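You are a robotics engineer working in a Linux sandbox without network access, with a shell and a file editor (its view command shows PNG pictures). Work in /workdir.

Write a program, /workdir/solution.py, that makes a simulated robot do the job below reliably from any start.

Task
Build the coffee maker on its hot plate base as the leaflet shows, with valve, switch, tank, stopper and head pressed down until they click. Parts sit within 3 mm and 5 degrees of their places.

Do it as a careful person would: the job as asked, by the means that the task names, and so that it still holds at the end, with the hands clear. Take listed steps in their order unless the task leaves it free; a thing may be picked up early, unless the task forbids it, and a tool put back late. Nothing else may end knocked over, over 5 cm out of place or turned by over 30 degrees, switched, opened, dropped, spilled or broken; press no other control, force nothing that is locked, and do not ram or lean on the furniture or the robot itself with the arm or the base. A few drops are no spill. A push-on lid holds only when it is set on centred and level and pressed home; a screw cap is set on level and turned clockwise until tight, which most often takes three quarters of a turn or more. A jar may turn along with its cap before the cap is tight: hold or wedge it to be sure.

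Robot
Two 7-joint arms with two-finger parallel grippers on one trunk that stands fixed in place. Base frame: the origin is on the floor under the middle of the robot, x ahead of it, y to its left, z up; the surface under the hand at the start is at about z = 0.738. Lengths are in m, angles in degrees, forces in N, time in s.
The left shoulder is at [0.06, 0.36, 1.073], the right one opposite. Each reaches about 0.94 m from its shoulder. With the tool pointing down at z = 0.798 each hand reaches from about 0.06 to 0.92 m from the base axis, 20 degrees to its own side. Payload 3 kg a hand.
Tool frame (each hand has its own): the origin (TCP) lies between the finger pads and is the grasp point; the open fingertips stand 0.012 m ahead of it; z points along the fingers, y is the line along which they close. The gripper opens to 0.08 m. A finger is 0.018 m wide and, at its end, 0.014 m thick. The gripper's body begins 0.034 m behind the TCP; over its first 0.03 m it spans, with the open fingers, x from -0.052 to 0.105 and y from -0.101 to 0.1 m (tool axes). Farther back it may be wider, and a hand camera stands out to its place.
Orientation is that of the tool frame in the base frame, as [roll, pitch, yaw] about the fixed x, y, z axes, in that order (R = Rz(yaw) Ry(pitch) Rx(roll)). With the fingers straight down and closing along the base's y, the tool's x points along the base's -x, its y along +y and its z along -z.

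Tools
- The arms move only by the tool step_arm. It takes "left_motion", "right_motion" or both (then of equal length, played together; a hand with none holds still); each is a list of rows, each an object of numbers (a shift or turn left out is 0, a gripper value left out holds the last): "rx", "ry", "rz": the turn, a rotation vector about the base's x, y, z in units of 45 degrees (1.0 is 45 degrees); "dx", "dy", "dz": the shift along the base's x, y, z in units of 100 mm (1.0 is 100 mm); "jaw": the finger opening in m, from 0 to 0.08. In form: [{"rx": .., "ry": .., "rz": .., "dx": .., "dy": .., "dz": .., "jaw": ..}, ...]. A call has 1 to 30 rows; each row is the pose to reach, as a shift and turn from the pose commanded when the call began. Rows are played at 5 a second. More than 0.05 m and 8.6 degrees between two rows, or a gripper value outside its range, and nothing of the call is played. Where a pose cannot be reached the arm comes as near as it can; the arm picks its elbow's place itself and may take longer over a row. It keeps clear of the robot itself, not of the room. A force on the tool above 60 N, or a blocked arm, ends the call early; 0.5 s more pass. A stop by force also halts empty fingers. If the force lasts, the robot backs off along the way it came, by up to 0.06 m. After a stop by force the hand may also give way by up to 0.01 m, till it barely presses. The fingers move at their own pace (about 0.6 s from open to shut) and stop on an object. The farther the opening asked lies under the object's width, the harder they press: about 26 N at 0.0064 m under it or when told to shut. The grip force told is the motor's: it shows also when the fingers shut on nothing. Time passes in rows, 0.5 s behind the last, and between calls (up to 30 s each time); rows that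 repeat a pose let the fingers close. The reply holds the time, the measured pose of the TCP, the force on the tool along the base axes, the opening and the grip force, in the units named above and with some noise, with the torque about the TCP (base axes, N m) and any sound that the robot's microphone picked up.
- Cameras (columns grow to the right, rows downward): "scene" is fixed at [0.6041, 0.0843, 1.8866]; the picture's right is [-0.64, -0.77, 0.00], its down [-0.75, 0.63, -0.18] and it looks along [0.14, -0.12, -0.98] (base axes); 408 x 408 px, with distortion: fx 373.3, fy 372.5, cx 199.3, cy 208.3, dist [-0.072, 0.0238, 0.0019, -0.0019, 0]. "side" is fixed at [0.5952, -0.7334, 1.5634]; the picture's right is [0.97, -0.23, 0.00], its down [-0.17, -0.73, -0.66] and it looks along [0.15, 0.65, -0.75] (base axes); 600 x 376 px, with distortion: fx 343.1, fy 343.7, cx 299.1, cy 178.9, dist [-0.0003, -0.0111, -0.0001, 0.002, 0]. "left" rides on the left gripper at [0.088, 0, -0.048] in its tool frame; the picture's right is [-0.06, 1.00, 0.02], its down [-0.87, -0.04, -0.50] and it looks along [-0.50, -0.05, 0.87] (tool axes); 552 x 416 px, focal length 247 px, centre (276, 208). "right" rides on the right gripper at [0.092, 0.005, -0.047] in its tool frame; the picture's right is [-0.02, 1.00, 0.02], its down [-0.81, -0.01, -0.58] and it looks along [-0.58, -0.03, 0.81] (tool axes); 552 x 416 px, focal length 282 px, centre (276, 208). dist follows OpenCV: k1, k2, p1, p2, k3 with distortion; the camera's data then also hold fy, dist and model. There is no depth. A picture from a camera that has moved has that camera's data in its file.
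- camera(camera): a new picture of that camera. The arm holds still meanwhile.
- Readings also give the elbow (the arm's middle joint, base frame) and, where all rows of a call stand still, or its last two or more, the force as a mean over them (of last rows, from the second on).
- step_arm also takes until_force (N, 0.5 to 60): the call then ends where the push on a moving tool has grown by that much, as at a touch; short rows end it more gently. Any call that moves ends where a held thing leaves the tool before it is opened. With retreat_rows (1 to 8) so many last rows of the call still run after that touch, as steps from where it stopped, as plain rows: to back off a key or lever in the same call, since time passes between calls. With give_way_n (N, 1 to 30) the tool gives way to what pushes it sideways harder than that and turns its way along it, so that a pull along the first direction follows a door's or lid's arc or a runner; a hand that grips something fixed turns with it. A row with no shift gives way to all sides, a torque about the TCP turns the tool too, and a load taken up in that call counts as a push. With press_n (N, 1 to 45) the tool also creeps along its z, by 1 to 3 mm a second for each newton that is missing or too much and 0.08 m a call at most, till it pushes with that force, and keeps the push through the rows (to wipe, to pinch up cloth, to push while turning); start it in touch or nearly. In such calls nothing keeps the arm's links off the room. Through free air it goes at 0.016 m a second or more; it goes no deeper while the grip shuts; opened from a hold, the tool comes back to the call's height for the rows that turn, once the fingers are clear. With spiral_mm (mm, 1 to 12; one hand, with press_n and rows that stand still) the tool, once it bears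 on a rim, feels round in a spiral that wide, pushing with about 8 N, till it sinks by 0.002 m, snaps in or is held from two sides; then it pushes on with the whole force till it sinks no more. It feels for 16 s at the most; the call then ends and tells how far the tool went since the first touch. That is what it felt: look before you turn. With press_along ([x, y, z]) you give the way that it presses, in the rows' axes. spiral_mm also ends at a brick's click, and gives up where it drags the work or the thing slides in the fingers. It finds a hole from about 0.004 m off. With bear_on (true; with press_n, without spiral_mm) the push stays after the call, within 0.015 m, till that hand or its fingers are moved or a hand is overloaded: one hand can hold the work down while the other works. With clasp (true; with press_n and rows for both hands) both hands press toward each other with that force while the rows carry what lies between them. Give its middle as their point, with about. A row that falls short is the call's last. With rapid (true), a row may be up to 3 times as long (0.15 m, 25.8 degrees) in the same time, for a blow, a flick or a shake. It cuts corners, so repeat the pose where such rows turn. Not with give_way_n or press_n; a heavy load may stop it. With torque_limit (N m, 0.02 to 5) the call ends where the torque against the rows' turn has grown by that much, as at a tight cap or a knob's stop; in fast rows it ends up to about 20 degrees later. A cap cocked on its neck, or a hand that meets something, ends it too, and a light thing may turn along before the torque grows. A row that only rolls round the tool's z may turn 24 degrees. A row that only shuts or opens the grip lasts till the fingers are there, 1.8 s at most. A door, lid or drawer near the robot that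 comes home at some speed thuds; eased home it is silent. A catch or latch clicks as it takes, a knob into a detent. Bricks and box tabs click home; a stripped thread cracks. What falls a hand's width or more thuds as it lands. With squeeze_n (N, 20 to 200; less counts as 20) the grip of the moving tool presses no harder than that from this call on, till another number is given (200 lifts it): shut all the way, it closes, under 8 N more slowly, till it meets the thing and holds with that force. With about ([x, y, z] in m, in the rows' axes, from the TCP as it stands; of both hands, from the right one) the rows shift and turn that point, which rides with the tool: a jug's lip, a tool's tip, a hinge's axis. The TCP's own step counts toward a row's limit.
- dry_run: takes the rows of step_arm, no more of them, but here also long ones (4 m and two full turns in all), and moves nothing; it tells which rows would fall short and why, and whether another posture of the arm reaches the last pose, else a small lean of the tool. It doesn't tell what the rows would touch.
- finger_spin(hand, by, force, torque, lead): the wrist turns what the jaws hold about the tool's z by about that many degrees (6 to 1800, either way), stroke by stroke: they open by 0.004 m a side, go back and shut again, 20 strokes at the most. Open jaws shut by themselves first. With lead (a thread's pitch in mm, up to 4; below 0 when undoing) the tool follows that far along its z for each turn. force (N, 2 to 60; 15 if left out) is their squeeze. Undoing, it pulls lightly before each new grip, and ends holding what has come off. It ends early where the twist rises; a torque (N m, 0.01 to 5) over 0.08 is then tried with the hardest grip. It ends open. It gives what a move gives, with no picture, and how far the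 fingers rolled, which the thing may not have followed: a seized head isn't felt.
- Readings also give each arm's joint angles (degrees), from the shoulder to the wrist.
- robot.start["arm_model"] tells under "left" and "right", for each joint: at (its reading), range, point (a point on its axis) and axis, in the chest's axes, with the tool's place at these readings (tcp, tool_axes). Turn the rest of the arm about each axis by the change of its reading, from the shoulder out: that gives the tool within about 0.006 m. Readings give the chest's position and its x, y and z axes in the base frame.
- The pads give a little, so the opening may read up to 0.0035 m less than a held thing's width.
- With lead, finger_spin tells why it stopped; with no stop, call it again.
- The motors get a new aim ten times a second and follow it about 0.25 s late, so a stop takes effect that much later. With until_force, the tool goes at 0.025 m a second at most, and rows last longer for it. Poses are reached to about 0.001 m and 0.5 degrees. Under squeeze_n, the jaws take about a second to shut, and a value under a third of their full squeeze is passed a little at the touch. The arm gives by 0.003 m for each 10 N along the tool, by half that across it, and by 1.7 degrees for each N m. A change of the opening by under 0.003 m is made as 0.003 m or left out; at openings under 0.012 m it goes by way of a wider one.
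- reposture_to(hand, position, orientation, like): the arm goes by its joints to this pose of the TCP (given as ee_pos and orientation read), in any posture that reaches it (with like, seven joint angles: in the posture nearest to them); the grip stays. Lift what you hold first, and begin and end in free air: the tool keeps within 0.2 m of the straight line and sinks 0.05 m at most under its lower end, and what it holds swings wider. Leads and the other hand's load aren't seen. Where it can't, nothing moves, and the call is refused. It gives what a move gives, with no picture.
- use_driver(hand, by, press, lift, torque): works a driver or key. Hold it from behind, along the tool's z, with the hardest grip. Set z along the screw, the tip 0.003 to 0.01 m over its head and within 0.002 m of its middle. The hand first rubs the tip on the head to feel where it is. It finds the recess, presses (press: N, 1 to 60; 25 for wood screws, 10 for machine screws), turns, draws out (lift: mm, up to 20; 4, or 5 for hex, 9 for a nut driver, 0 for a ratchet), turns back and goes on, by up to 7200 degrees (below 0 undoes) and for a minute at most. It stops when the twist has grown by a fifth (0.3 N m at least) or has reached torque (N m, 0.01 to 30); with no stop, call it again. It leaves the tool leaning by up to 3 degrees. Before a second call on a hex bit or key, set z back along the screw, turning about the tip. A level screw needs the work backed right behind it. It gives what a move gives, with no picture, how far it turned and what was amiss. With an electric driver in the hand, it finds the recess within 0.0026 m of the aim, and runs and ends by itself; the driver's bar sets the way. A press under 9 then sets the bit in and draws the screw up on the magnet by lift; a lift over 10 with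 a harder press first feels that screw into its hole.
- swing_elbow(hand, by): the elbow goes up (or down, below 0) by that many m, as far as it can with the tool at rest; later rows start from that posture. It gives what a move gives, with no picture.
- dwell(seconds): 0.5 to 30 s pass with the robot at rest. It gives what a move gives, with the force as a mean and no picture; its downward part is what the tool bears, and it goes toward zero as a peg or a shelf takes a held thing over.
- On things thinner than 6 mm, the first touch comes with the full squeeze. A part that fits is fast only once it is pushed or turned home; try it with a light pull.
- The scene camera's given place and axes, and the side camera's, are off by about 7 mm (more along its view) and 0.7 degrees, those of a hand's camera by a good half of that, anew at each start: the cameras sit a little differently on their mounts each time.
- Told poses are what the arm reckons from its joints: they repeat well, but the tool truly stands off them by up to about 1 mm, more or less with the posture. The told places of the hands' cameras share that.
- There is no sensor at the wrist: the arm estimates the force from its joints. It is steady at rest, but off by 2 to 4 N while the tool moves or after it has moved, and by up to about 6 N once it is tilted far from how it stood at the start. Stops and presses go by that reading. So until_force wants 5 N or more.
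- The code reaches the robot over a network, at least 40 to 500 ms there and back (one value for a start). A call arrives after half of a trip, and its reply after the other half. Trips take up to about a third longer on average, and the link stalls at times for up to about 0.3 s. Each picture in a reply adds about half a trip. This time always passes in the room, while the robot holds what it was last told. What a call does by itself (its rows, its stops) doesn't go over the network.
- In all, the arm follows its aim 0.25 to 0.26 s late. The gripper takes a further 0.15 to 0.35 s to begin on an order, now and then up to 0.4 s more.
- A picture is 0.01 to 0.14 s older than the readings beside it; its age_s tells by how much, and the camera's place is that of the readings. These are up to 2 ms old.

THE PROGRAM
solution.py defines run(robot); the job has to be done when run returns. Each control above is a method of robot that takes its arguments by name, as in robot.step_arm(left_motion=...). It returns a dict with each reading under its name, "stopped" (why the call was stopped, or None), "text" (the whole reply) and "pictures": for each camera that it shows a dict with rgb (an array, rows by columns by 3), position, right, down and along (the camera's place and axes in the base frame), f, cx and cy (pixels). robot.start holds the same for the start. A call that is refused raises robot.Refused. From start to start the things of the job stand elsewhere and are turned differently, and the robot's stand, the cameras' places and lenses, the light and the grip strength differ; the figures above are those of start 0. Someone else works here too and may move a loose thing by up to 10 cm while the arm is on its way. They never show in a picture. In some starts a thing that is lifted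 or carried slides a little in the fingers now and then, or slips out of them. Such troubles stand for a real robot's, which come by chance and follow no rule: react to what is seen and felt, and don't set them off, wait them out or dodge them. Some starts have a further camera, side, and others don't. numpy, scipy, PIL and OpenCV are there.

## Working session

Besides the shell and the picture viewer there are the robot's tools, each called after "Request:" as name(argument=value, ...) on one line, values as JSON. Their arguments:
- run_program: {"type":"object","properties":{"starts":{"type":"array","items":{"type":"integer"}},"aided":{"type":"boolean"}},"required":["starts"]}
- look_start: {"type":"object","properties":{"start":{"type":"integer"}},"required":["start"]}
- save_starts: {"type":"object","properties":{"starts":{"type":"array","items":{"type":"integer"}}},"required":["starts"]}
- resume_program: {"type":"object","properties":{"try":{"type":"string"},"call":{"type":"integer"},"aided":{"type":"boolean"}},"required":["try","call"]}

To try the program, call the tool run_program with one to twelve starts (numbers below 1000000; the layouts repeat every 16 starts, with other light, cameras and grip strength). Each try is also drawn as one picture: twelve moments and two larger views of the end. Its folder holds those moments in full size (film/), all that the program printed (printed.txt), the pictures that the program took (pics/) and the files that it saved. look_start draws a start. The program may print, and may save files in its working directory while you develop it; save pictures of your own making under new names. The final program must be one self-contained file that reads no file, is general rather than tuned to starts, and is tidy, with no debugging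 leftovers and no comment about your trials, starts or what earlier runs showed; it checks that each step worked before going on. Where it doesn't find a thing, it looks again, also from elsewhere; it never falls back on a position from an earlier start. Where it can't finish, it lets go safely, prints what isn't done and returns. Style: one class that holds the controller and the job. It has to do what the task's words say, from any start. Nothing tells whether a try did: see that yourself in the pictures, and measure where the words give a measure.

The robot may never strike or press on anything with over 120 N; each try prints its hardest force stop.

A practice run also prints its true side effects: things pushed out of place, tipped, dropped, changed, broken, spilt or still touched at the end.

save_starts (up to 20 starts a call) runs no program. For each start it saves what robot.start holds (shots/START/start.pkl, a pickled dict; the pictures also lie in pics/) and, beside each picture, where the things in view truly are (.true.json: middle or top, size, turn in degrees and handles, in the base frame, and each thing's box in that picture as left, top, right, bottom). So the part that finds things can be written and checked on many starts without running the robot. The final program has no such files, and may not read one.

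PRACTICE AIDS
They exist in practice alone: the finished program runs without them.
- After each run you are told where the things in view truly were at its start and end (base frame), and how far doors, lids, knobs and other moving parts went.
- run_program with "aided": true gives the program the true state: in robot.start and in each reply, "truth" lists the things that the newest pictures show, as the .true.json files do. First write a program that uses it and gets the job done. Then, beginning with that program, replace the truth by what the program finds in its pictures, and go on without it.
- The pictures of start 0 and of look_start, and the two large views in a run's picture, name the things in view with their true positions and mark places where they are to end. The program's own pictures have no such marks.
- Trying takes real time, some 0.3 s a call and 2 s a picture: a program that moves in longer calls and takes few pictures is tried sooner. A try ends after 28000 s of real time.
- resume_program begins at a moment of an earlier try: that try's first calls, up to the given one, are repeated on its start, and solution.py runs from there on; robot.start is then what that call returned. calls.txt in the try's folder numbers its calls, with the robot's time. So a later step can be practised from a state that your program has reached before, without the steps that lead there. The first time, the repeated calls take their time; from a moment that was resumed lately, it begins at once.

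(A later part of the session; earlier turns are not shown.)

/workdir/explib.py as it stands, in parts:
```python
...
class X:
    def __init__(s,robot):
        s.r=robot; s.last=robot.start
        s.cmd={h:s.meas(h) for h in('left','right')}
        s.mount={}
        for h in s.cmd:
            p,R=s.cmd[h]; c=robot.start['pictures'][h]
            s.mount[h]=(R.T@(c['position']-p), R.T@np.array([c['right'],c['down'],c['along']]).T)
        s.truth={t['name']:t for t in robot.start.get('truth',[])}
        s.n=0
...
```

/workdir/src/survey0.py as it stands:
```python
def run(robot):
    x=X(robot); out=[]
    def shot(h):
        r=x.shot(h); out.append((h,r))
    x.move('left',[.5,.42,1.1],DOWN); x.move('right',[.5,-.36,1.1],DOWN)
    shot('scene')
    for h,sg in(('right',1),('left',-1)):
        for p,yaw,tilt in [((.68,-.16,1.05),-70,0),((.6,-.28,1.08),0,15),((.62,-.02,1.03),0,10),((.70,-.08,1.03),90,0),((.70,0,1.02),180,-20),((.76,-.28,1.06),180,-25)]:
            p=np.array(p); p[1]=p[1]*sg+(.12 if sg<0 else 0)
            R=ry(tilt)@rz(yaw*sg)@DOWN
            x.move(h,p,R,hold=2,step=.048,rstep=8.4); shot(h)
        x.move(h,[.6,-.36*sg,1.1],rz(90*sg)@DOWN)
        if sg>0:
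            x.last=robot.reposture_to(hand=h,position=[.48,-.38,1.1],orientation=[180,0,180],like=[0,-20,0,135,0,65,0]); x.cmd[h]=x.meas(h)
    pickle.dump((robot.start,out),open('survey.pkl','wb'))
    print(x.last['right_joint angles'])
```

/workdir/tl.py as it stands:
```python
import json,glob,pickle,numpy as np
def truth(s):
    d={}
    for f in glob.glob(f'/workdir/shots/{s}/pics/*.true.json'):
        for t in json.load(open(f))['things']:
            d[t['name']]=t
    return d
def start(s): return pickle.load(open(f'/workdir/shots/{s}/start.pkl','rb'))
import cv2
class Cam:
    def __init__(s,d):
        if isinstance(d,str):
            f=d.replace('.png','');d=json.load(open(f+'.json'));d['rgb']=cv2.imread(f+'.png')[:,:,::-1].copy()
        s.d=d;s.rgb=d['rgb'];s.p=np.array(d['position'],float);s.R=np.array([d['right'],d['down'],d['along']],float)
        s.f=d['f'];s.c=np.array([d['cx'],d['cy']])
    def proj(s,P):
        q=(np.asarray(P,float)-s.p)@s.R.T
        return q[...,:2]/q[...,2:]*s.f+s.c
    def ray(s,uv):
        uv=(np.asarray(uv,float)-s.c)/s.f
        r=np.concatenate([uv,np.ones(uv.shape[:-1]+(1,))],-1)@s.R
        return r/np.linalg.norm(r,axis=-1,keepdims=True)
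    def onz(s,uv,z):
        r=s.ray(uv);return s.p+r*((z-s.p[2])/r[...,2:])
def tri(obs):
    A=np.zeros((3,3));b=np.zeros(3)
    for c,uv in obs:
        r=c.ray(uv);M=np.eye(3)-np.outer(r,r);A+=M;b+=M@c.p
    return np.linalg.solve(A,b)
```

```bash
cd /workdir
cat > src/a_shapes.py <<'E'
"""Builds the coffee maker on its hot plate base with two arms and their hand cameras.

Every part is a small model of coloured solids.  The models are searched for and fitted to the
edges in the pictures, and they also serve to plan grasps that are in reach and touch nothing else.
Inside the program lengths are in mm and angles in degrees; a pose is a 4 x 4 matrix.
"""
from itertools import product
from types import SimpleNamespace as Record

import cv2
import numpy as np
from scipy.spatial.transform import Rotation

COLOURS = {
    'table': (125, 142, 130), 'unknown': (0, 0, 0), 'black': (42, 42, 42), 'hole': (8, 8, 8),
    'grey': (68, 70, 76), 'copper': (172, 85, 45), 'red': (170, 25, 35), 'blue': (35, 100, 185),
    'cream': (185, 185, 165), 'white': (195, 195, 190), 'yellow': (110, 85, 5),
    'steel': (125, 142, 130), 'silver': (130, 132, 135), 'clear': (119, 138, 150),
    'gap': (85, 92, 85), 'navy': (20, 55, 135),
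}

# Solids are ('box', colour, x range, y range, z range[, corner radius]),
# ('frame', colour, x range, y range, z range, wall) and ('lathe', colour, (x, y), [(r, z), ...]).
# The machine's x runs from the tank to the hot plate; the first solid has the part's main colour.
SHAPES = {
    'base': [
        ('box', 'black', (-105.5, 105.5), (-73.3, 73.3), (0, 33), 8.1),
        ('frame', 'black', (-102.6, -31.4), (-63.8, 63.8), (33, 40), 2.4),
        ('lathe', 'black', (41, 0), [(49, 33), (49, 37.2), (45.3, 37.2), (45.3, 33)]),
        ('lathe', 'grey', (41, 0), [(0, 33.6), (45.3, 33.6)]),
        ('lathe', 'copper', (-67, 0), [(5.7, 33.5), (8.2, 33.5)]),
        ('lathe', 'hole', (-67, 0), [(0, 33.5), (5.7, 33.5)]),
        ('lathe', 'copper', (-67, -35.2), [(6.5, 33.5), (9.1, 33.5)]),
        ('lathe', 'hole', (-67, -35.2), [(0, 33.5), (6.5, 33.5)]),
        ('box', 'hole', (73.8, 94.6), (-62.6, -47.6), (30, 33.1)),
    ],
    'switch': [
        ('box', 'red', (-9.2, 9.2), (-6.2, 6.2), (18.5, 27.5), 1.5),
        ('box', 'black', (-11.7, 11.7), (-8.8, 8.8), (16.2, 18.5)),
        ('box', 'black', (-10, 10), (-7.1, 7.1), (0, 16.2)),
    ],
    'valve': [
        ('lathe', 'blue', (0, 0), [(0, 0), (5.8, 0), (5.8, 16.4), (7.2, 16.4), (7.2, 32.5), (0, 32.5)]),
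    ],
    'tube': [
        ('lathe', 'copper', (0, 0), [(0, 0), (4.8, 0), (4.8, 201.3), (0, 201.3)]),
    ],
    'tank': [
        ('frame', 'clear', (-32.2, 32.2), (-60.5, 60.5), (0, 156.1), 2.4),
        ('box', 'clear', (-32.2, 32.2), (-60.5, 60.5), (0, 2.3)),
        ('lathe', 'gap', (0, 0), [(0, 2.5), (6.3, 2.5)]),
        ('lathe', 'gap', (0, -35.2), [(0, 2.5), (8.4, 2.5)]),
    ],
    'jug': [
        ('lathe', 'black', (0, 0), [(37.5, 80), (37.5, 92.8), (32.5, 92.8), (32.5, 70)]),
        ('box', 'black', (36, 80.5), (-7, 7), (78.5, 90)),
        ('box', 'black', (71, 84), (-7, 7), (24, 88), 3),
        ('lathe', 'steel', (0, 0), [(0, 0), (44, 0), (44, 60), (37.5, 80)]),
    ],
    'stopper': [
        ('lathe', 'black', (0, 0), [(0, 0), (32, 0), (32, 7), (38, 7), (38, 9), (35.5, 10.8), (0, 10.8)]),
        ('lathe', 'grey', (0, 0), [(11.5, 10.8), (11.5, 22.8), (0, 22.8)]),
    ],
    'head': [
        ('frame', 'black', (-99.1, 99.1), (-62.5, 62.5), (7, 47), 2.4),
        ('frame', 'black', (-96, -35), (-57, 57), (0, 11), 7.1),
        ('frame', 'black', (-97, 97), (-60, 60), (7, 11), 8),
        ('frame', 'black', (-18, 98), (-59, 59), (7, 11), 11.5),
        ('box', 'black', (-36, -17), (-58, 58), (7, 11)),
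        ('lathe', 'black', (41, 0), [(49, 7), (49, 0), (46, 0), (46, 11), (57.5, 11)]),
        ('box', 'black', (-26, -20), (-10.5, 10.5), (11, 30)),
        ('box', 'black', (-26, -20), (-10.5, -7.5), (30, 40.5)),
        ('box', 'black', (-26, -20), (7.5, 10.5), (30, 40.5)),
        ('box', 'steel', (-94, 94), (-62.9, -62), (17.3, 38.5)),
        *[('box', 'black', x, y, (7, 11)) for x in ((-8, 6), (76, 90)) for y in ((-49, -35), (35, 49))],
    ],
    'cone': [
        ('lathe', 'grey', (0, 0), [(0, 0), (23.5, 0), (45.3, 30), (45.3, 42.2), (52, 42.2), (52, 44.5),
                                   (45.3, 44.5), (45.3, 56.6), (42, 56.6), (42, 31), (21.5, 2.5), (0, 2.5)]),
    ],
    'mesh': [
        ('lathe', 'yellow', (0, 0), [(21.5, 1.5), (40.5, 28), (40.5, 48.5)]),
        ('lathe', 'yellow', (0, 0), [(37.5, 48.5), (37.5, 29), (19.5, 3)]),
        ('lathe', 'black', (0, 0), [(40.5, 48.5), (40.5, 52.8), (37.5, 52.8), (37.5, 48.5)]),
        ('lathe', 'black', (0, 0), [(0, 0), (21.5, 0), (21.5, 1.5), (19.5, 3), (0, 3)]),
        ('box', 'black', (-37.6, 37.6), (-3.5, 3.5), (42, 52.8)),
    ],
    'arm': [
        ('box', 'white', (-52, 45), (-6.8, 6.8), (4, 13.4)),
        ('lathe', 'white', (-56, 0), [(0, 0), (8.5, 0), (8.5, 14.8), (0, 14.8)]),
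        ('lathe', 'white', (51, 0), [(0, 0), (13.5, 0), (13.5, 14.8), (0, 14.8)]),
    ],
    'cover': [
        ('box', 'black', (-99.1, 99.1), (-62.5, 62.5), (7, 9.5), 3),
        ('box', 'black', (-96, 96), (-59.4, 59.4), (0, 7), 3),
        ('box', 'unknown', (-24, 24), (-6, 6), (9.5, 25.5), 4),
        ('box', 'silver', (-24, 24), (-6, 6), (25.5, 26.3), 4),
    ],
    'valve stand': [('box', 'cream', (-30, 30), (-20, 20), (0, 16))],
    'tube stand': [('box', 'cream', (-30, 30), (-20, 20), (0, 43))],
    'leaflet': [('box', 'cream', (-200, 200), (0, 3), (0, 292))],
    'crate': [('frame', 'navy', (-145, 145), (-98, 98), (0, 125), 10),
              ('box', 'navy', (-145, 145), (-98, 98), (0, 5))],
    'finger': [
        ('box', 'unknown', (-10.5, 10.5), (-1, 15.5), (-11, 11.5)),
        ('box', 'unknown', (-11.5, 11.5), (4, 22), (-20, -9)),
        ('box', 'unknown', (-12.5, 12.5), (6, 28), (-45, -18)),
    ],
    'palm': [
        ('box', 'unknown', (-22, 22), (-102, 102), (-50, -34)),
        ('box', 'unknown', (-32, 32), (-104, 104), (-125, -50)),
        ('box', 'unknown', (-53, -20), (-20, 20), (-90, -43)),
        ('box', 'unknown', (66, 114), (-22, 22), (-90, -42)),
        ('box', 'unknown', (20, 80), (-14, 14), (-108, -66)),
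        ('box', 'unknown', (-60, 60), (-60, 60), (-260, -108)),
    ],
}
E
cat > src/b_vision.py <<'E'
    # ------------------------------------------------------------------ geometry

    @staticmethod
    def shift(x=0.0, y=0.0, z=0.0):
        pose = np.eye(4)
        pose[:3, 3] = x, y, z
        return pose

    @staticmethod
    def turn(x=0.0, y=0.0, z=0.0):
        pose = np.eye(4)
        pose[:3, :3] = cv2.Rodrigues(np.radians([x, y, z]).astype(float))[0]
        return pose

    @staticmethod
    def apply(pose, points):
        return np.asarray(points, float) @ pose[:3, :3].T + pose[:3, 3]

    @staticmethod
    def rotation(pose):
        return Rotation.from_matrix(pose[:3, :3]).as_rotvec(degrees=True)

    @staticmethod
    def yaw(pose):
        return np.degrees(np.arctan2(pose[1, 0], pose[0, 0]))

    @staticmethod
    def tilt(pose):
        return np.degrees(np.arccos(np.clip(pose[2, 2], -1, 1)))

    @staticmethod
    def unit(vectors):
        return vectors / (np.linalg.norm(vectors, axis=-1, keepdims=True) + 1e-12)

    # ------------------------------------------------------------------ models

    @staticmethod
    def primitives(solids):
        """Splits solids into boxes (colour, low, high) and cone bands (colour, x, y, r0, z0, r1, z1)."""
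        boxes, bands = [], []
        for kind, colour, *size in solids:
            colour = list(COLOURS).index(colour)
            if kind == 'lathe':
                bands += [(colour, *size[0], *a, *b) for a, b in zip(size[1], size[1][1:])]
                continue
            (x0, x1), (y0, y1), (z0, z1) = size[:3]
            w = size[3] if len(size) > 3 else 0
            spans = [(x0, x1, y0, y1)]
            if kind == 'frame':
                spans = [(x0, x1, y0, y0 + w), (x0, x1, y1 - w, y1),
                         (x0, x0 + w, y0 + w, y1 - w), (x1 - w, x1, y0 + w, y1 - w)]
            elif w:
                spans = [(x0, x1, y0 + w, y1 - w), (x0 + w, x1 - w, y0, y1)]
                for x, y in product((x0 + w, x1 - w), (y0 + w, y1 - w)):
                    bands += [(colour, x, y, w, z0, w, z1), (colour, x, y, w, z1, 0, z1)]
            boxes += [(colour, a, c, z0, b, d, z1) for a, b, c, d in spans]
        return np.array(boxes, float).reshape(-1, 7), np.array(bands, float).reshape(-1, 7)

    @staticmethod
    def spread(length, gap):
        """Fractions that divide a length into pieces of about the given size."""
        count = max(1, int(length / gap + 0.537))
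        return (np.arange(count) + 0.5) / count

    def build_model(self, solids, scale=1.0):
        """A model holds its primitives, samples along their edges and a cloud on their surface."""
        boxes, bands = self.primitives(solids)
        boxes[:, 1:] *= scale
        bands[:, 1:] *= scale
        edges, cloud = [], []
        for index, (colour, *corners) in enumerate(boxes):
            low, high = np.reshape(corners, (2, 3))
            for axis, pick in product(range(3), product((0, 1), repeat=2)):
                along = self.spread(high[axis] - low[axis], 1.0)
                at = np.tile(np.insert(np.array(pick, float), axis, 0), (len(along), 1))
                at[:, axis] = along
                edges.append(np.c_[low + at * (high - low), np.tile([*np.eye(3)[axis], index], (len(at), 1))])
            grid = np.array(list(product(*[np.linspace(0, 1, int(s / 5) + 2) for s in high - low])))
            grid = grid[((grid == 0) | (grid == 1)).any(1)]
            cloud.append(np.c_[low + grid * (high - low), np.full(len(grid), colour)])
        for index, (colour, x, y, r0, z0, r1, z1) in enumerate(bands, len(boxes)):
            for r, z in ((r0, z0), (r1, z1)):
                a = 2 * np.pi * self.spread(2 * np.pi * r, 1.0)
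                edges.append(np.c_[x + r * np.cos(a), y + r * np.sin(a), z + 0 * a,
                                   -np.sin(a), np.cos(a), 0 * a, index + 0 * a])
            for r, z in np.linspace((r0, z0), (r1, z1), int(np.hypot(r1 - r0, z1 - z0) / 5) + 2):
                a = 2 * np.pi * self.spread(2 * np.pi * r, 4.0)
                cloud.append(np.c_[x + r * np.cos(a), y + r * np.sin(a), z + 0 * a, colour + 0 * a])
        cloud = np.vstack(cloud)
        low, high = cloud[:, :3].min(0), cloud[:, :3].max(0)
        return Record(boxes=boxes, bands=bands, edges=np.vstack(edges), cloud=cloud[:, :3], low=low, high=high,
                      colours=np.r_[boxes[:, 0], bands[:, 0]].astype(int), main=solids[0][1],
                      body=cloud[cloud[:, 3] == list(COLOURS).index(solids[0][1]), :3],
                      centre=(low + high) / 2, radius=np.linalg.norm(high - low) / 2)

    def set_scale(self, scale):
        self.scale = scale
        self.models = {name: self.build_model(solids, scale if name == 'base' or name in PARTS else 1.0)
                       for name, solids in SHAPES.items()}

    @staticmethod
    def hit_boxes(low, high, origin, rays):
        """The distance along each ray to each box; infinite where it misses."""
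        near, far = -np.inf, np.inf
        for axis in range(3):
            slope = 1 / (rays[:, axis, None] + 1e-12)
            a, b = (low[:, axis] - origin[axis]) * slope, (high[:, axis] - origin[axis]) * slope
            near, far = np.maximum(near, np.minimum(a, b)), np.minimum(far, np.maximum(a, b))
        return np.where((near <= far) & (far > 0), near, np.inf)

    @staticmethod
    def hit_bands(bands, origin, rays):
        _, x, y, r0, z0, r1, z1 = bands.T
        dx, dy, dz = rays.T[:, :, None]
        ox, oy, oz = origin[0] - x, origin[1] - y, origin[2]
        flat = np.abs(z1 - z0) < 0.01
        slope = np.where(flat, 0, r1 - r0) / np.where(flat, 1, z1 - z0)
        radius = r0 + slope * (oz - z0)
        a = dx * dx + dy * dy - (slope * dz) ** 2 + 1e-12
        b = ox * dx + oy * dy - radius * slope * dz
        square = b * b - a * (ox * ox + oy * oy - radius ** 2)
        root = np.sqrt(np.maximum(square, 0))
        t = (z0 - oz) / (dz + 1e-12)
        r = np.hypot(ox + t * dx, oy + t * dy)
        best = np.where(flat & (t > 0) & ((r - r0) * (r - r1) <= 0), t, np.inf)
        for t in ((-b - root) / a, (-b + root) / a):
            z = oz + t * dz
            best = np.where(~flat & (square > 0) & (t > 0) & (t < best) & ((z - z0) * (z - z1) <= 0), t, best)
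        return best

    def cast(self, things, origin, rays):
        """For each ray the colour that it meets, and which primitive of the first thing (else -1)."""
        depth = np.where(rays[:, 2] < 0, (self.table - 1 - origin[2]) / (rays[:, 2] - 1e-12), np.inf)
        colour = np.where(depth < 3000, TABLE, UNKNOWN)
        depth = np.full(len(rays), np.inf)
        primitive = np.full(len(rays), -1)
        for number, (name, pose) in enumerate(things):
            model = self.models[name]
            start, local = (origin - pose[:3, 3]) @ pose[:3, :3], rays @ pose[:3, :3]
            near = np.flatnonzero(self.hit_boxes(model.low[None] - 1, model.high[None] + 1, start, local)[:, 0] < depth)
            if not len(near):
                continue
            hits = np.c_[self.hit_boxes(model.boxes[:, 1:4], model.boxes[:, 4:], start, local[near]),
                         self.hit_bands(model.bands, start, local[near])]
            first, distance = hits.argmin(1), hits.min(1)
            closer = distance < depth[near]
            near, first = near[closer], first[closer]
            depth[near], colour[near] = distance[closer], model.colours[first]
            primitive[near] = first if number == 0 else -1
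        return colour, primitive

    def edge_samples(self, model, eye):
        """The model's fixed edges and the outlines of its round faces as seen from a point."""
        samples = [model.edges]
        for index, (_, x, y, r0, z0, r1, z1) in enumerate(model.bands, len(model.boxes)):
            if abs(z1 - z0) < 1:
                continue
            cosine = (r0 + (r1 - r0) / (z1 - z0) * (eye[2] - z0)) / (np.hypot(eye[0] - x, eye[1] - y) + 1e-9)
            for side in (-1, 1) if abs(cosine) < 1 else ():
                a = np.arctan2(eye[1] - y, eye[0] - x) + side * np.arccos(cosine)
                p, q = (np.array([x + r * np.cos(a), y + r * np.sin(a), z]) for r, z in ((r0, z0), (r1, z1)))
                along = self.spread(np.linalg.norm(q - p), 1.0)[:, None]
                samples.append(np.c_[p + along * (q - p), np.tile([*self.unit(q - p), index], (len(along), 1))])
        return np.vstack(samples)

    # ------------------------------------------------------------------ pictures

    def make_view(self, camera, reply):
        data = reply['pictures'][camera]
        told = self.shift(*np.asarray(data['position']) * 1000)
        told[:3, :3] = Rotation.from_matrix(np.array([data['right'], data['down'], data['along']]).T).as_matrix()
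        hands = []
        for hand in SIDES:
            tool, half = self.tool(hand, reply), reply[hand + '_width'] * 500
            hands += [('finger', tool @ self.turn(z=a) @ self.shift(y=half)) for a in (0, 180)]
            hands += [('palm', tool)] if hand != camera else []
        return Record(camera=camera, told=told, f=data['f'], centre=np.array([data['cx'], data['cy']]) - 0.5,
                      rgb=np.asarray(data['rgb'])[..., :3].astype(np.float32), hands=hands, masks={})

    def eye(self, view):
        return view.told @ self.mounts[view.camera]

    def project(self, view, points):
        """Pixel positions of points, and whether they lie in the picture."""
        local = self.apply(np.linalg.inv(self.eye(view)), points)
        pixels = local[..., :2] / np.maximum(local[..., 2:], 1.0) * view.f + view.centre
        return pixels, (local[..., 2] > 25) & (np.abs(pixels - view.centre) < view.centre - 4).all(-1)

    def rays(self, view, pixels):
        return self.unit(np.c_[(pixels - view.centre) / view.f, np.ones(len(pixels))]) @ self.eye(view)[:3, :3].T

    @staticmethod
    def sample(image, pixels):
        pixels = np.clip(pixels, -10, 2000).astype(np.float32)
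        return cv2.remap(image, pixels[..., 0], pixels[..., 1], cv2.INTER_LINEAR, borderMode=cv2.BORDER_REPLICATE)

    def expected_edges(self, view, name, poses, gap=2.5):
        """Points of a thing at which the view should show a change of colour, with normal and change."""
        model, pose, origin = self.models[name], poses[name], self.eye(view)[:3, 3]
        samples = self.edge_samples(model, (origin - pose[:3, 3]) @ pose[:3, :3])
        distance = np.linalg.norm(self.apply(pose, model.centre) - origin)
        gap *= np.clip(model.radius / 50, 0.5, 1.6)
        ids = np.arange(0, len(samples), max(1, round(gap * distance / view.f)))
        points = self.apply(pose, samples[ids, :3])
        pixels, keep = self.project(view, points)
        tangent = self.project(view, points + samples[ids, 3:6] @ pose[:3, :3].T)[0] - pixels
        normals = self.unit(tangent)[:, ::-1] * (1, -1)
        keep &= np.linalg.norm(tangent, axis=1) > 0.2 * view.f / distance
        things = [(name, pose)] + [item for item in poses.items() if item[0] != name] + view.hands

        def sides(offset):
            probes = np.r_[pixels[keep] - offset * normals[keep], pixels[keep] + offset * normals[keep]]
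            return (a.reshape(2, -1) for a in self.cast(things, origin, self.rays(view, probes)))

        colours, primitive = sides(0.2)
        change = PALETTE[colours[1]] - PALETTE[colours[0]]
        real = ((primitive == samples[ids[keep], 6]).any(0) & (colours != UNKNOWN).all(0)
                & (np.linalg.norm(change, axis=1) > 18))
        keep[keep] = real
        clean = (next(sides(1.3)) == colours[:, real]).all(0)
        keep[keep] = clean
        return Record(ids=ids[keep], points=points[keep], normals=normals[keep], change=change[real][clean])

    def find_edges(self, view, pixels, edges, span):
        """How far along its normal each expected edge is found (pixels), and how distinct it is (0 to 1)."""
        steps = np.arange(-np.ceil(span) - 1.5, np.ceil(span) + 1.6, 0.5)
        line = pixels[:, None] + steps[:, None] * edges.normals[:, None]
        tangent = (edges.normals[:, ::-1] * (1, -1))[:, None]
        strip = sum(self.sample(view.rgb, line + k * tangent) for k in (-1.1, 0, 1.1)) / 3
        profile = np.einsum('nsc,nc->ns', strip, self.unit(edges.change) @ OPPONENT)
        slope = profile[:, 4:] + profile[:, 3:-1] - profile[:, 1:-3] - profile[:, :-4]
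        before, peak, after = slope[:, :-2], slope[:, 1:-1], slope[:, 2:]
        size = np.maximum(peak, 0) / np.linalg.norm(edges.change, axis=1)[:, None]
        rating = np.where((peak >= before) & (peak > after), size, 0) * np.exp(-(steps[3:-3] / span) ** 2)
        at = np.arange(len(pixels)), rating.argmax(1)
        bend = np.minimum(before[at] - 2 * peak[at] + after[at], -1e-6)
        offset = steps[3:-3][at[1]] + np.clip(0.25 * (before[at] - after[at]) / bend, -0.5, 0.5)
        distinct = np.clip(np.minimum(size[at] / 0.25, (peak[at] - 5) / 7), 0, 1)
        return offset, distinct * (rating[at] > 0)

    def fit(self, guess, views, slack, frame=None, spans=(6, 3, 1.5), calibrate=False):
        """Moves the guessed things as one body till their edges lie on those in the views.

        slack tells how far (mm, degrees) they may be off along and about the axes of the frame.
        With calibrate, the size of the things and the mounts of the cameras are fitted too.
        The score is the share of the expected edges that is there.
        """
        first = next(iter(guess))
        frame = self.shift(*guess[first][:3, 3]) if frame is None else frame
        loose = np.r_[slack, 0.03, np.tile([4, 4, 5, 0.5, 0.5, 0.5], 2)][:19 if calibrate else 6] + 1e-4
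        total, poses, grown = np.zeros(len(loose)), dict(guess), 1.0
        score = count = 0
        for span in spans:
            scene = {**self.poses, **poses}
            sets = [(view, self.expected_edges(view, name, scene)) for view in views for name in poses]
            sets = [(view, edges) for view, edges in sets if len(edges.points)]
            count = sum(len(edges.points) for _, edges in sets)
            if count < 8:
                return Record(poses=poses, pose=poses[first], score=0.0, count=count)
            moved = np.eye(4)
            for _ in range(4):
                rows, offsets, weights = [], [], []
                origin, pivot = poses[first][:3, 3], frame[:3, 3] + frame[:3, :3] @ total[:3]
                for view, edges in sets:
                    eye = self.eye(view)
                    points = origin + grown * (self.apply(moved, edges.points) - origin)
                    offset, distinct = self.find_edges(view, self.project(view, points)[0], edges, span)
                    local = self.apply(np.linalg.inv(eye), points)
                    pull = np.c_[edges.normals, -(edges.normals * local[:, :2]).sum(1) / local[:, 2]]
                    pull *= view.f / local[:, 2:]
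                    world = pull @ eye[:3, :3].T
                    row = [world @ frame[:3, :3], np.radians(np.cross(points - pivot, world)) @ frame[:3, :3]]
                    if calibrate:
                        mount = -np.c_[pull, np.radians(np.cross(local, pull))]
                        row += [(world * (points - origin)).sum(1)[:, None]]
                        row += [mount * (view.camera == hand) for hand in SIDES]
                    rows.append(np.hstack(row))
                    offsets.append(offset)
                    weights.append(distinct)
                rows, offsets, weights = np.vstack(rows), np.concatenate(offsets), np.concatenate(weights)
                step = np.zeros(len(loose))
                for width in (span, span / 2, span / 3):
                    weighted = rows.T * (weights / (1 + ((offsets - rows @ step) / width) ** 2) ** 2)
                    step = np.linalg.solve(weighted @ rows + np.diag(loose ** -2),
                                           weighted @ offsets - total / loose ** 2)
                total += step
                score = float(np.mean(weights * (np.abs(offsets - rows @ step) < 1.2)))
                change = (self.shift(*pivot + frame[:3, :3] @ step[:3]) @ self.turn(*frame[:3, :3] @ step[3:6])
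                          @ self.shift(*-pivot))
                moved = change @ moved
                poses = {name: change @ pose for name, pose in poses.items()}
                if calibrate:
                    grown *= 1 + step[6]
                    for hand, twist in zip(SIDES, step[7:].reshape(2, 6)):
                        self.mounts[hand] = self.mounts[hand] @ self.shift(*twist[:3]) @ self.turn(*twist[3:])
            if calibrate:
                self.set_scale(self.scale * grown)
                grown = 1.0
        return Record(poses=poses, pose=poses[first], score=score, count=count)

E
cat > src/a2_consts.py <<'E'
TABLE, UNKNOWN = 0, 1
OPPONENT = np.array([[0.3, 0.45, 0.25], [1.0, -1.0, 0.0], [-0.6, -0.6, 1.2]])
PALETTE = np.array(list(COLOURS.values())) @ OPPONENT.T
SIDES = {'left': 1, 'right': -1}
PARTS = dict.fromkeys('switch valve tube tank jug stopper head cone mesh arm cover'.split())


class CoffeeMakerJob:
    def tool(self, hand, reply=None):
        reply = reply or self.reply
        pose = self.shift(*np.asarray(reply[hand + '_ee_pos']) * 1000)
        pose[:3, :3] = Rotation.from_euler('xyz', reply[hand + '_orientation'], degrees=True).as_matrix()
        return pose

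E
cat > off.py <<'E'
import glob,pickle,json,sys,time,numpy as np,cv2
import tl
np.set_printoptions(precision=2,suppress=True,linewidth=170)
SRC=''.join(open(f).read() for f in ['/workdir/src/a_shapes.py','/workdir/src/a2_consts.py']+sorted(glob.glob('/workdir/src/[b-h]_*.py')))
open('/workdir/_lib.py','w').write(SRC)
from _lib import *
import _lib
LONG=dict(base='hot plate base',tube='riser tube',jug='steel jug',cone='filter cone',mesh='mesh filter',arm='spray arm',cover='top cover',valve='inlet valve',switch='rocker switch',tank='water tank',stopper='jug stopper',head='brew head')
def mk(scale=1.,table=738.):
    j=CoffeeMakerJob.__new__(CoffeeMakerJob);j.mounts={h:np.eye(4) for h in SIDES};j.table=table;j.poses={};j.set_scale(scale);return j
def tscale(T):
    r=tl.truth(10);return sum(sum(T[n]['size']) for n in LONG.values())/sum(sum(r[n]['size']) for n in LONG.values())
def tposes(j,T):
    o={}
    for n,l in LONG.items():
        if l not in T: continue
        t=T[l];c=j.models[n].centre
        o[n]=j.shift(*np.array(t['centre'])*1000)@j.turn(z=t['yaw'])@j.shift(-c[0],-c[1],-t['size'][2]*500)
    return o
def overlay(j,v,names,poses=None,k=2,crop=None,size=None):
    poses={**j.poses,**(poses or {})}
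    im=((v.rgb/255)**.65*255).astype(np.uint8);o=np.zeros(2)
    if crop:
        px=j.project(v,j.apply(poses[crop],j.models[crop].cloud))[0];px=np.clip(px,0,[551,415])
        c=(px.min(0)+px.max(0))/2;h=np.ptp(px,axis=0).max()/2+12;k=size/2/h;o=c-h
        im=cv2.warpAffine(im,np.array([[k,0,-o[0]*k],[0,k,-o[1]*k]]),(size,size),flags=cv2.INTER_CUBIC)
    else: im=cv2.warpAffine(im,np.array([[k,0,0],[0,k,0.]]),(int(552*k),int(416*k)),flags=cv2.INTER_CUBIC)
    for n in names:
        e=j.expected_edges(v,n,poses)
        if not len(e.points): continue
        px=j.project(v,e.points)[0];off,d=j.find_edges(v,px,e,2)
        for p,a,b in zip(px,off,d):
            cv2.circle(im,tuple(int(q) for q in (p-o)*k*16),20,(0,255,0) if abs(a)<1.2 and b>.5 else (255,0,255),-1,cv2.LINE_AA,4)
    return im[::-1,::-1].copy()
def sheet(ims,cols,out='/workdir/pics/m.png'):
    ims=list(ims)
    while len(ims)%cols: ims.append(ims[0]*0)
    cv2.imwrite(out,np.vstack([np.hstack(ims[i:i+cols]) for i in range(0,len(ims),cols)])[...,::-1])
def fileviews(j,files,s):
    st=tl.start(s);out=[]
    for f in files:
        h='left' if 'left' in f else 'right';v0=j.make_view(h,st);rel=np.linalg.inv(v0.told)@j.tool(h,st)
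        r=dict(st);r['pictures']={h:tl.Cam(f).d};v=j.make_view(h,r);tool=v.told@rel
        v.hands=[('finger',tool@j.turn(z=a)@j.shift(y=40)) for a in(0,180)];v.file=f;out.append(v)
    return out
def surveyviews(j,s):
    st,o=pickle.load(open(f'/workdir/runs/007_start{s}/survey.pkl','rb'))
    return [j.make_view(h,r) for h,r in o if h!='scene']
E
cat > t1.py <<'E'
from off import *
j=mk(1,735.3);T=tl.truth(10);j.poses=tposes(j,T)
for n in('valve','tube'): j.poses[n+' stand']=j.poses[n]@j.shift(z=-3)
fs=[f for f in sorted(glob.glob('runs/00[34]*/pics/*left.png')+glob.glob('runs/00[34]*/pics/*right.png')) if (('003_s' in f and int(f.split('/')[-1][:3])>=27) or ('004_s' in f and int(f.split('/')[-1][:3])<=74))]
V=fileviews(j,fs,10)
t=time.time()
r=j.fit({'base':j.poses['base']},V,[5,5,5,.01,.01,3],spans=(12,8,4,2,1.5),calibrate=True);j.poses.update(r.poses)
print(time.time()-t,r.score,r.count,r.pose[:3,3],j.yaw(r.pose),j.scale,[(m[:3,3],j.rotation(m)) for m in j.mounts.values()])
ims=[]
for n in LONG:
    r=j.fit({n:j.poses[n]},V,[5,5,5,.01,.01,3]);print(n,r.score,r.count,r.pose[:3,3]-j.poses[n][:3,3],r.pose[2,3],j.yaw(r.pose)-j.yaw(j.poses[n]));j.poses.update(r.poses)
    v=max(V,key=lambda v:len(j.expected_edges(v,n,j.poses).points));ims.append(overlay(j,v,[n],crop=n,size=450))
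sheet(ims,4)
E
python3 t1.py
```

```text
2.085505485534668 0.8405268182988137 6081 [650.83  54.   737.  ] -89.74850407356371 0.9921358107868509 [(array([-3.08,  1.12, -5.32]), array([-0.38,  0.14,  0.08])), (array([ 2.15, -2.6 ,  1.83]), array([ 0.01,  0.16, -0.08]))]
base 0.8416478136616964 6084 [-0.    0.01  0.  ] 737.0002487724795 0.0006305819613601216
tube 0.9946039470058036 394 [-0.15 -0.42  2.69] 741.1876061835843 0.00018058273806786929
jug 0.6854702539413245 2121 [-1.06  0.29  1.23] 736.7282855920566 0.28480220908797094
cone 0.9017041825105857 1025 [-0.13  0.11  1.27] 736.7665807510989 -0.9281693682180219
mesh 0.810024664134405 3206 [-0.7   0.15 -0.24] 735.2560172517497 -0.3761083749528922
arm 0.805410097612967 1936 [-0.44  0.5   0.38] 735.8841974308459 0.269299006362985
cover 0.9355481471962793 2341 [-0.17 -0.16  1.41] 736.4108826182556 0.3413542204473856
valve 0.9553599626877628 838 [-0.3   0.43 -1.37] 737.1324196235751 -7.834178949871472
switch 0.8563619558346546 2549 [-0.65  0.11  2.37] 737.3685477993655 1.596998776607819
tank 0.8113425807926553 2131 [-0.48 -0.06  3.12] 738.121998596788 -0.16305952243573074
stopper 0.8578553826647582 2341 [0.05 0.37 1.14] 736.6381369833995 -6.294556845239555
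head 0.8691851528587503 3427 [-0.65 -0.19  0.89] 736.3922440925909 0.22808830098847466
```

View /workdir/pics/m.png

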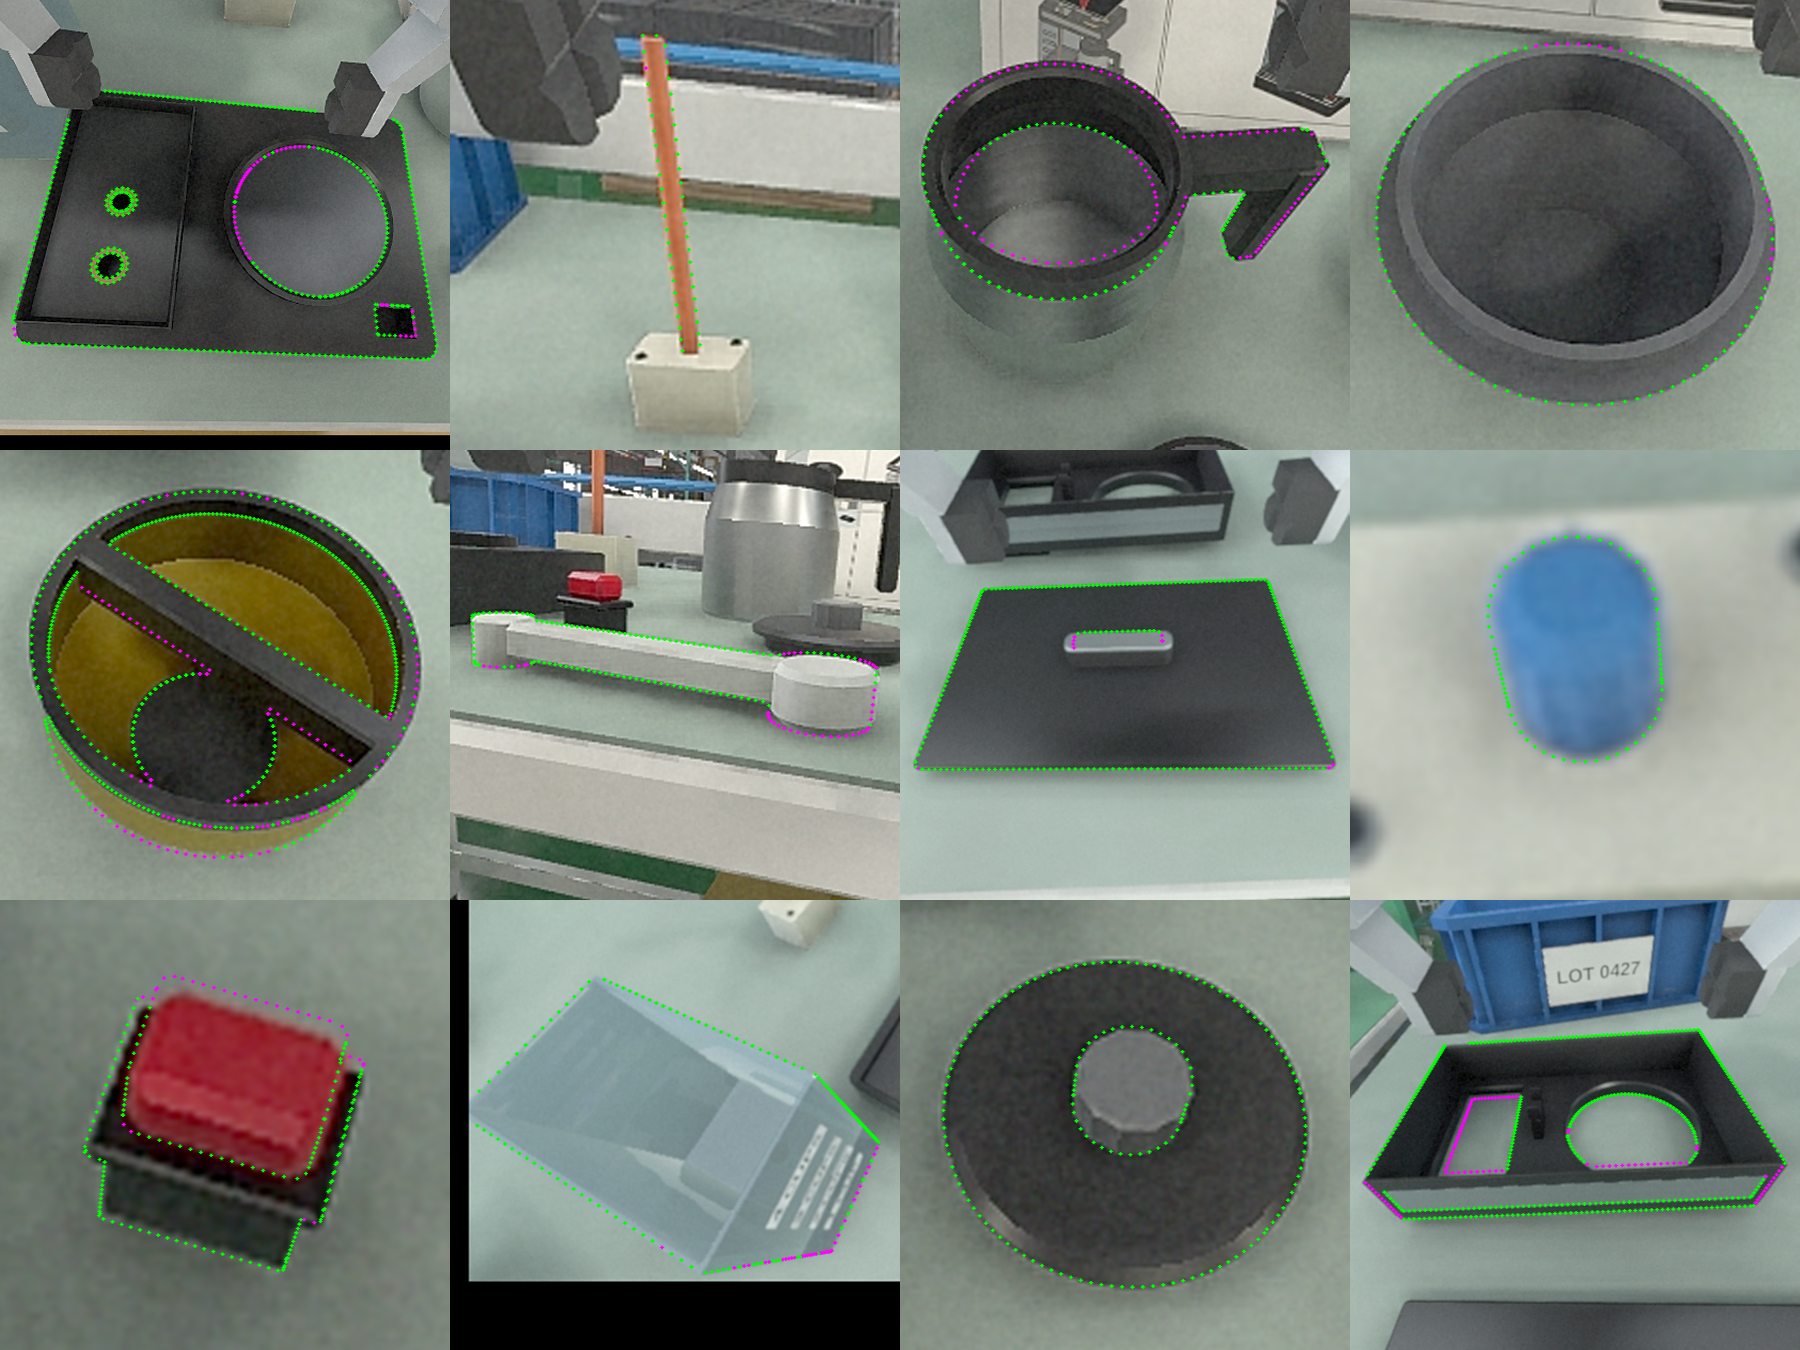

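```bash
cd /workdir; python3 - <<'E'
s=open('src/a_shapes.py').read()
def rep(a,b):
    global s
    assert a in s,a
    s=s.replace(a,b)
rep("""(18.5, 27.5), 1.5),""","""(18.5, 26.2), 2),
        ('box', 'red', (-7.3, 7.3), (-4.3, 4.3), (26.2, 28.2)),""")
rep("(7.2, 32.5), (0, 32.5)","(7.2, 31.5), (5.7, 33), (0, 33)")
rep("[(37.5, 80), (37.5, 92.8), (32.5, 92.8), (32.5, 70)]","[(37.5, 80), (37.5, 91.3), (36, 92.8), (33, 92.8), (32, 70)]")
rep("('box', 'black', (36, 80.5), (-7, 7), (78.5, 90)),","('box', 'black', (36.1, 79.5), (-7, 7), (78.5, 90)),")
rep("('box', 'black', (71, 84), (-7, 7), (24, 88), 3),","('box', 'black', (71, 84), (-7.1, 7.1), (24, 88), 3),")
rep("(8.5, 14.8), (0, 14.8)","(8.5, 13.8), (7.5, 14.8), (0, 14.8)")
rep("[(0, 0), (13.5, 0), (13.5, 14.8), (0, 14.8)]","[(0, 0.5), (13.5, 0.5), (13.5, 13), (12, 14.8), (0, 14.8)]")
rep("(-96, -35), (-57, 57), (0, 11), 7.1)","(-96, -38), (-57, 57), (0, 11), 3.5)")
rep("('box', 'black', (-36, -17), (-58, 58), (7, 11)),","('box', 'black', (-42, -17), (-58, 58), (7, 11)),")
rep("(-97, 97), (-60, 60), (7, 11), 8)","(-97, 97), (-59.5, 59.5), (7, 11), 8)")
rep("(-24, 24)","(-25.5, 25.5)")
rep("""        *[('box', 'black', x, y, (7, 11)) for x in ((-8, 6), (76, 90)) for y in ((-49, -35), (35, 49))],
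""",''.join("        ('box', 'black', %s, %s, (7, 11)),\n"%(x,y) for x in ((-8, 6), (76, 90)) for y in ((-49, -35), (35, 49))))
open('src/a_shapes.py','w').write(s)
E
cat > ba.py <<'E'
from off import *
import copy,scipy.sparse as sp
def walk(solids,f):
    out=[]
    for kind,col,*z in solids:
        if kind=='lathe': out.append((kind,col,(f('x',z[0][0]),f('y',z[0][1])),[(f('r',a),f('z',b)) for a,b in z[1]]))
        else: out.append((kind,col,*[tuple(f(ax,v) for v in q) for ax,q in zip('xyz',z)],*[f('w',w) for w in z[3:]]))
    return out
def keys(solids):
    k=set();walk(solids,lambda a,v:k.add((a,abs(v))) if v else 0);return sorted(k)
def bump(solids,d): return walk(solids,lambda a,v:float(v+np.sign(v)*d.get((a,abs(v)),0)))
def fmt(n,solids):
    r=lambda a,v:(int(round(v,1)) if round(v,1)%1==0 else round(v,1))
    return "    '%s': [\n"%n+''.join('        %r,\n'%(s,) for s in walk(solids,r))+'    ],\n'
if __name__=='__main__':
  S0=copy.deepcopy(SHAPES);names=list(LONG)
  K={n:keys(S0[n]) for n in names};D={n:dict.fromkeys(K[n],0.) for n in names}
  data=[]
  for s in [10,0,1,2,3,4,5,6,7,8,11,12,13]:
    T=tl.truth(s);tab=np.mean([(T[l]['centre'][2]-T[l]['size'][2]/2)*1000 for n,l in LONG.items() if n not in('valve','tube')])
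    j=mk(tscale(T),tab);j.poses=tposes(j,T)
    for n in names: j.poses[n][2,3]=tab+2.8*(n in('valve','tube'))
    for n in('valve','tube'): j.poses[n+' stand']=j.poses[n]@j.shift(z=-2.8)
    j.true={n:p.copy() for n,p in j.poses.items()}
    if s==10:
        fs=[f for f in sorted(glob.glob('runs/00[34]*/pics/*left.png')+glob.glob('runs/00[34]*/pics/*right.png')) if (('003_s' in f and int(f.split('/')[-1][:3])>=27) or ('004_s' in f and int(f.split('/')[-1][:3])<=74))]
        V=fileviews(j,fs,10)
    else: V=surveyviews(j,s)
    j.bias=np.zeros(2);data.append((s,j,V))
  for it,span in enumerate([10,6,4,3,2,2,1.5,1.5]):
    idx={}
    def I(*k): return idx.setdefault(k,len(idx))
    NP=2000;H=np.zeros((NP,NP));g=np.zeros(NP);sc={n:[] for n in names}
    def prior(i,val,sig): H[i,i]+=sig**-2;g[i]-=val/sig**2
    j=data[0][1]
    PM={n:[j.build_model(bump(S0[n],{**D[n],k:D[n][k]+1e-5})) for k in K[n]]+[j.build_model(SHAPES[n])] for n in names} if it>=2 else {}
    for s,j,V in data:
        j.set_scale(j.scale)
        for v in V:
            eye=j.eye(v);hi=list(SIDES).index(v.camera)
            for n in names:
                e=j.expected_edges(v,n,j.poses)
                if len(e.points)<5: continue
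                off,w=j.find_edges(v,j.project(v,e.points)[0],e,span);pol=j.unit(e.change)[:,0];off=off-pol*j.bias[hi]
                sc[n]+=list(w*(abs(off)<.6))
                w=w/(1+(off/span*2)**2)**2*(1.5 if s==10 else 1)
                l=j.apply(np.linalg.inv(eye),e.points);pull=np.c_[e.normals,-(e.normals*l[:,:2]).sum(1)/l[:,2]]*v.f/l[:,2:];wd=pull@eye[:3,:3].T
                P=j.poses[n];cr=np.radians(np.cross(e.points-P[:3,3],wd))
                cols=[wd[:,:2],cr,-pull,-np.radians(np.cross(l,pull)),pol[:,None]];ii=[I(s,n,a) for a in range(5)]+[I(s,v.camera,a) for a in range(7)]
                if PM:
                    el=(eye[:3,3]-P[:3,3])@P[:3,:3]/j.scale;S=j.edge_samples(PM[n][-1],el);own=j.edge_samples(j.models[n],el*j.scale)[e.ids]
                    from scipy.spatial import cKDTree
                    W=np.r_[1,1,1,3,3,3,100];own[:,:3]/=j.scale;ids=cKDTree(S*W).query(own*W)[1]
                    for k,m in zip(K[n],PM[n]):
                        S1=j.edge_samples(m,el)
                        if len(S1)==len(S): cols.append((((S1[ids,:3]-S[ids,:3])*1e5*j.scale@P[:3,:3].T)*wd).sum(1)[:,None]);ii.append(I(n,k))
                A=np.hstack(cols);H[np.ix_(ii,ii)]+=(A.T*w)@A;g[ii]+=(A.T*w)@off
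        for n in names:
            for a in range(2): prior(I(s,n,a),(j.poses[n]-j.true[n])[a,3],.3);prior(I(s,n,2+a),0,1 if n=='tube' else .001)
            prior(I(s,n,4),0,1)
        for h in SIDES:
            for a in range(7): prior(I(s,h,a),0,4 if a<6 or it>2 else .001)
    for n in PM:
        for k in K[n]: prior(I(n,k),D[n][k],.5)
    N=len(idx);x=np.linalg.solve(H[:N,:N],g[:N])
    for s,j,V in data:
        for n in names:
            d=[x[I(s,n,a)] for a in range(5)];p=j.poses[n][:3,3].copy();j.poses[n]=j.shift(*p+[d[0],d[1],0])@j.turn(*d[2:])@j.shift(*-p)@j.poses[n]
        for hi,h in enumerate(SIDES):
            d=[x[I(s,h,a)] for a in range(7)];j.mounts[h]=j.mounts[h]@j.shift(*d[:3])@j.turn(*d[3:6]);j.bias[hi]+=d[6]
    for n in PM:
        for k in K[n]: D[n][k]+=x[I(n,k)]
    for z in(33.1,33.5,33.6): D['base']['z',z]=max(D['base']['z',z],D['base']['z',33]+33.05-z)
    D['tank']['z',2.3]=D['tank']['z',2.5]
    for n in PM: SHAPES[n]=bump(S0[n],D[n])
    print(it,{n:round(float(np.mean(v)),2) for n,v in sc.items()},flush=True)
  for s,j,V in data: print(s,j.bias,[np.r_[m[:3,3],j.rotation(m)] for m in j.mounts.values()],round(j.tilt(j.poses['tube']),2))
  for n in names: print(n,[(k[0],k[1],round(float(k[1]+d),1)) for k,d in D[n].items() if abs(d)>.15])
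  pickle.dump(({n:SHAPES[n] for n in names},{s:(j.scale,j.table,j.mounts,j.poses) for s,j,V in data}),open('ba.pkl','wb'))
E
time python3 ba.py
```

```text
Traceback (most recent call last):
  File "/workdir/ba.py", line 28, in <module>
    else: V=surveyviews(j,s)
            ~~~~~~~~~~~^^^^^
  File "/workdir/off.py", line 48, in surveyviews
    return [j.make_view(h,r) for h,r in o if h!='scene']
            ~~~~~~~~~~~^^^^^
  File "/workdir/_lib.py", line 309, in make_view
    tool, half = self.tool(hand, reply), reply[hand + '_width'] * 500
                 ~~~~~~~~~^^^^^^^^^^^^^
  File "/workdir/_lib.py", line 132, in tool
    pose = self.shift(*np.asarray(reply[hand + '_ee_pos']) * 1000)
                                  ~~~~~^^^^^^^^^^^^^^^^^^
KeyError: 'left_ee_pos'

real	0m0.984s
user	0m1.077s
sys	0m0.098s
```

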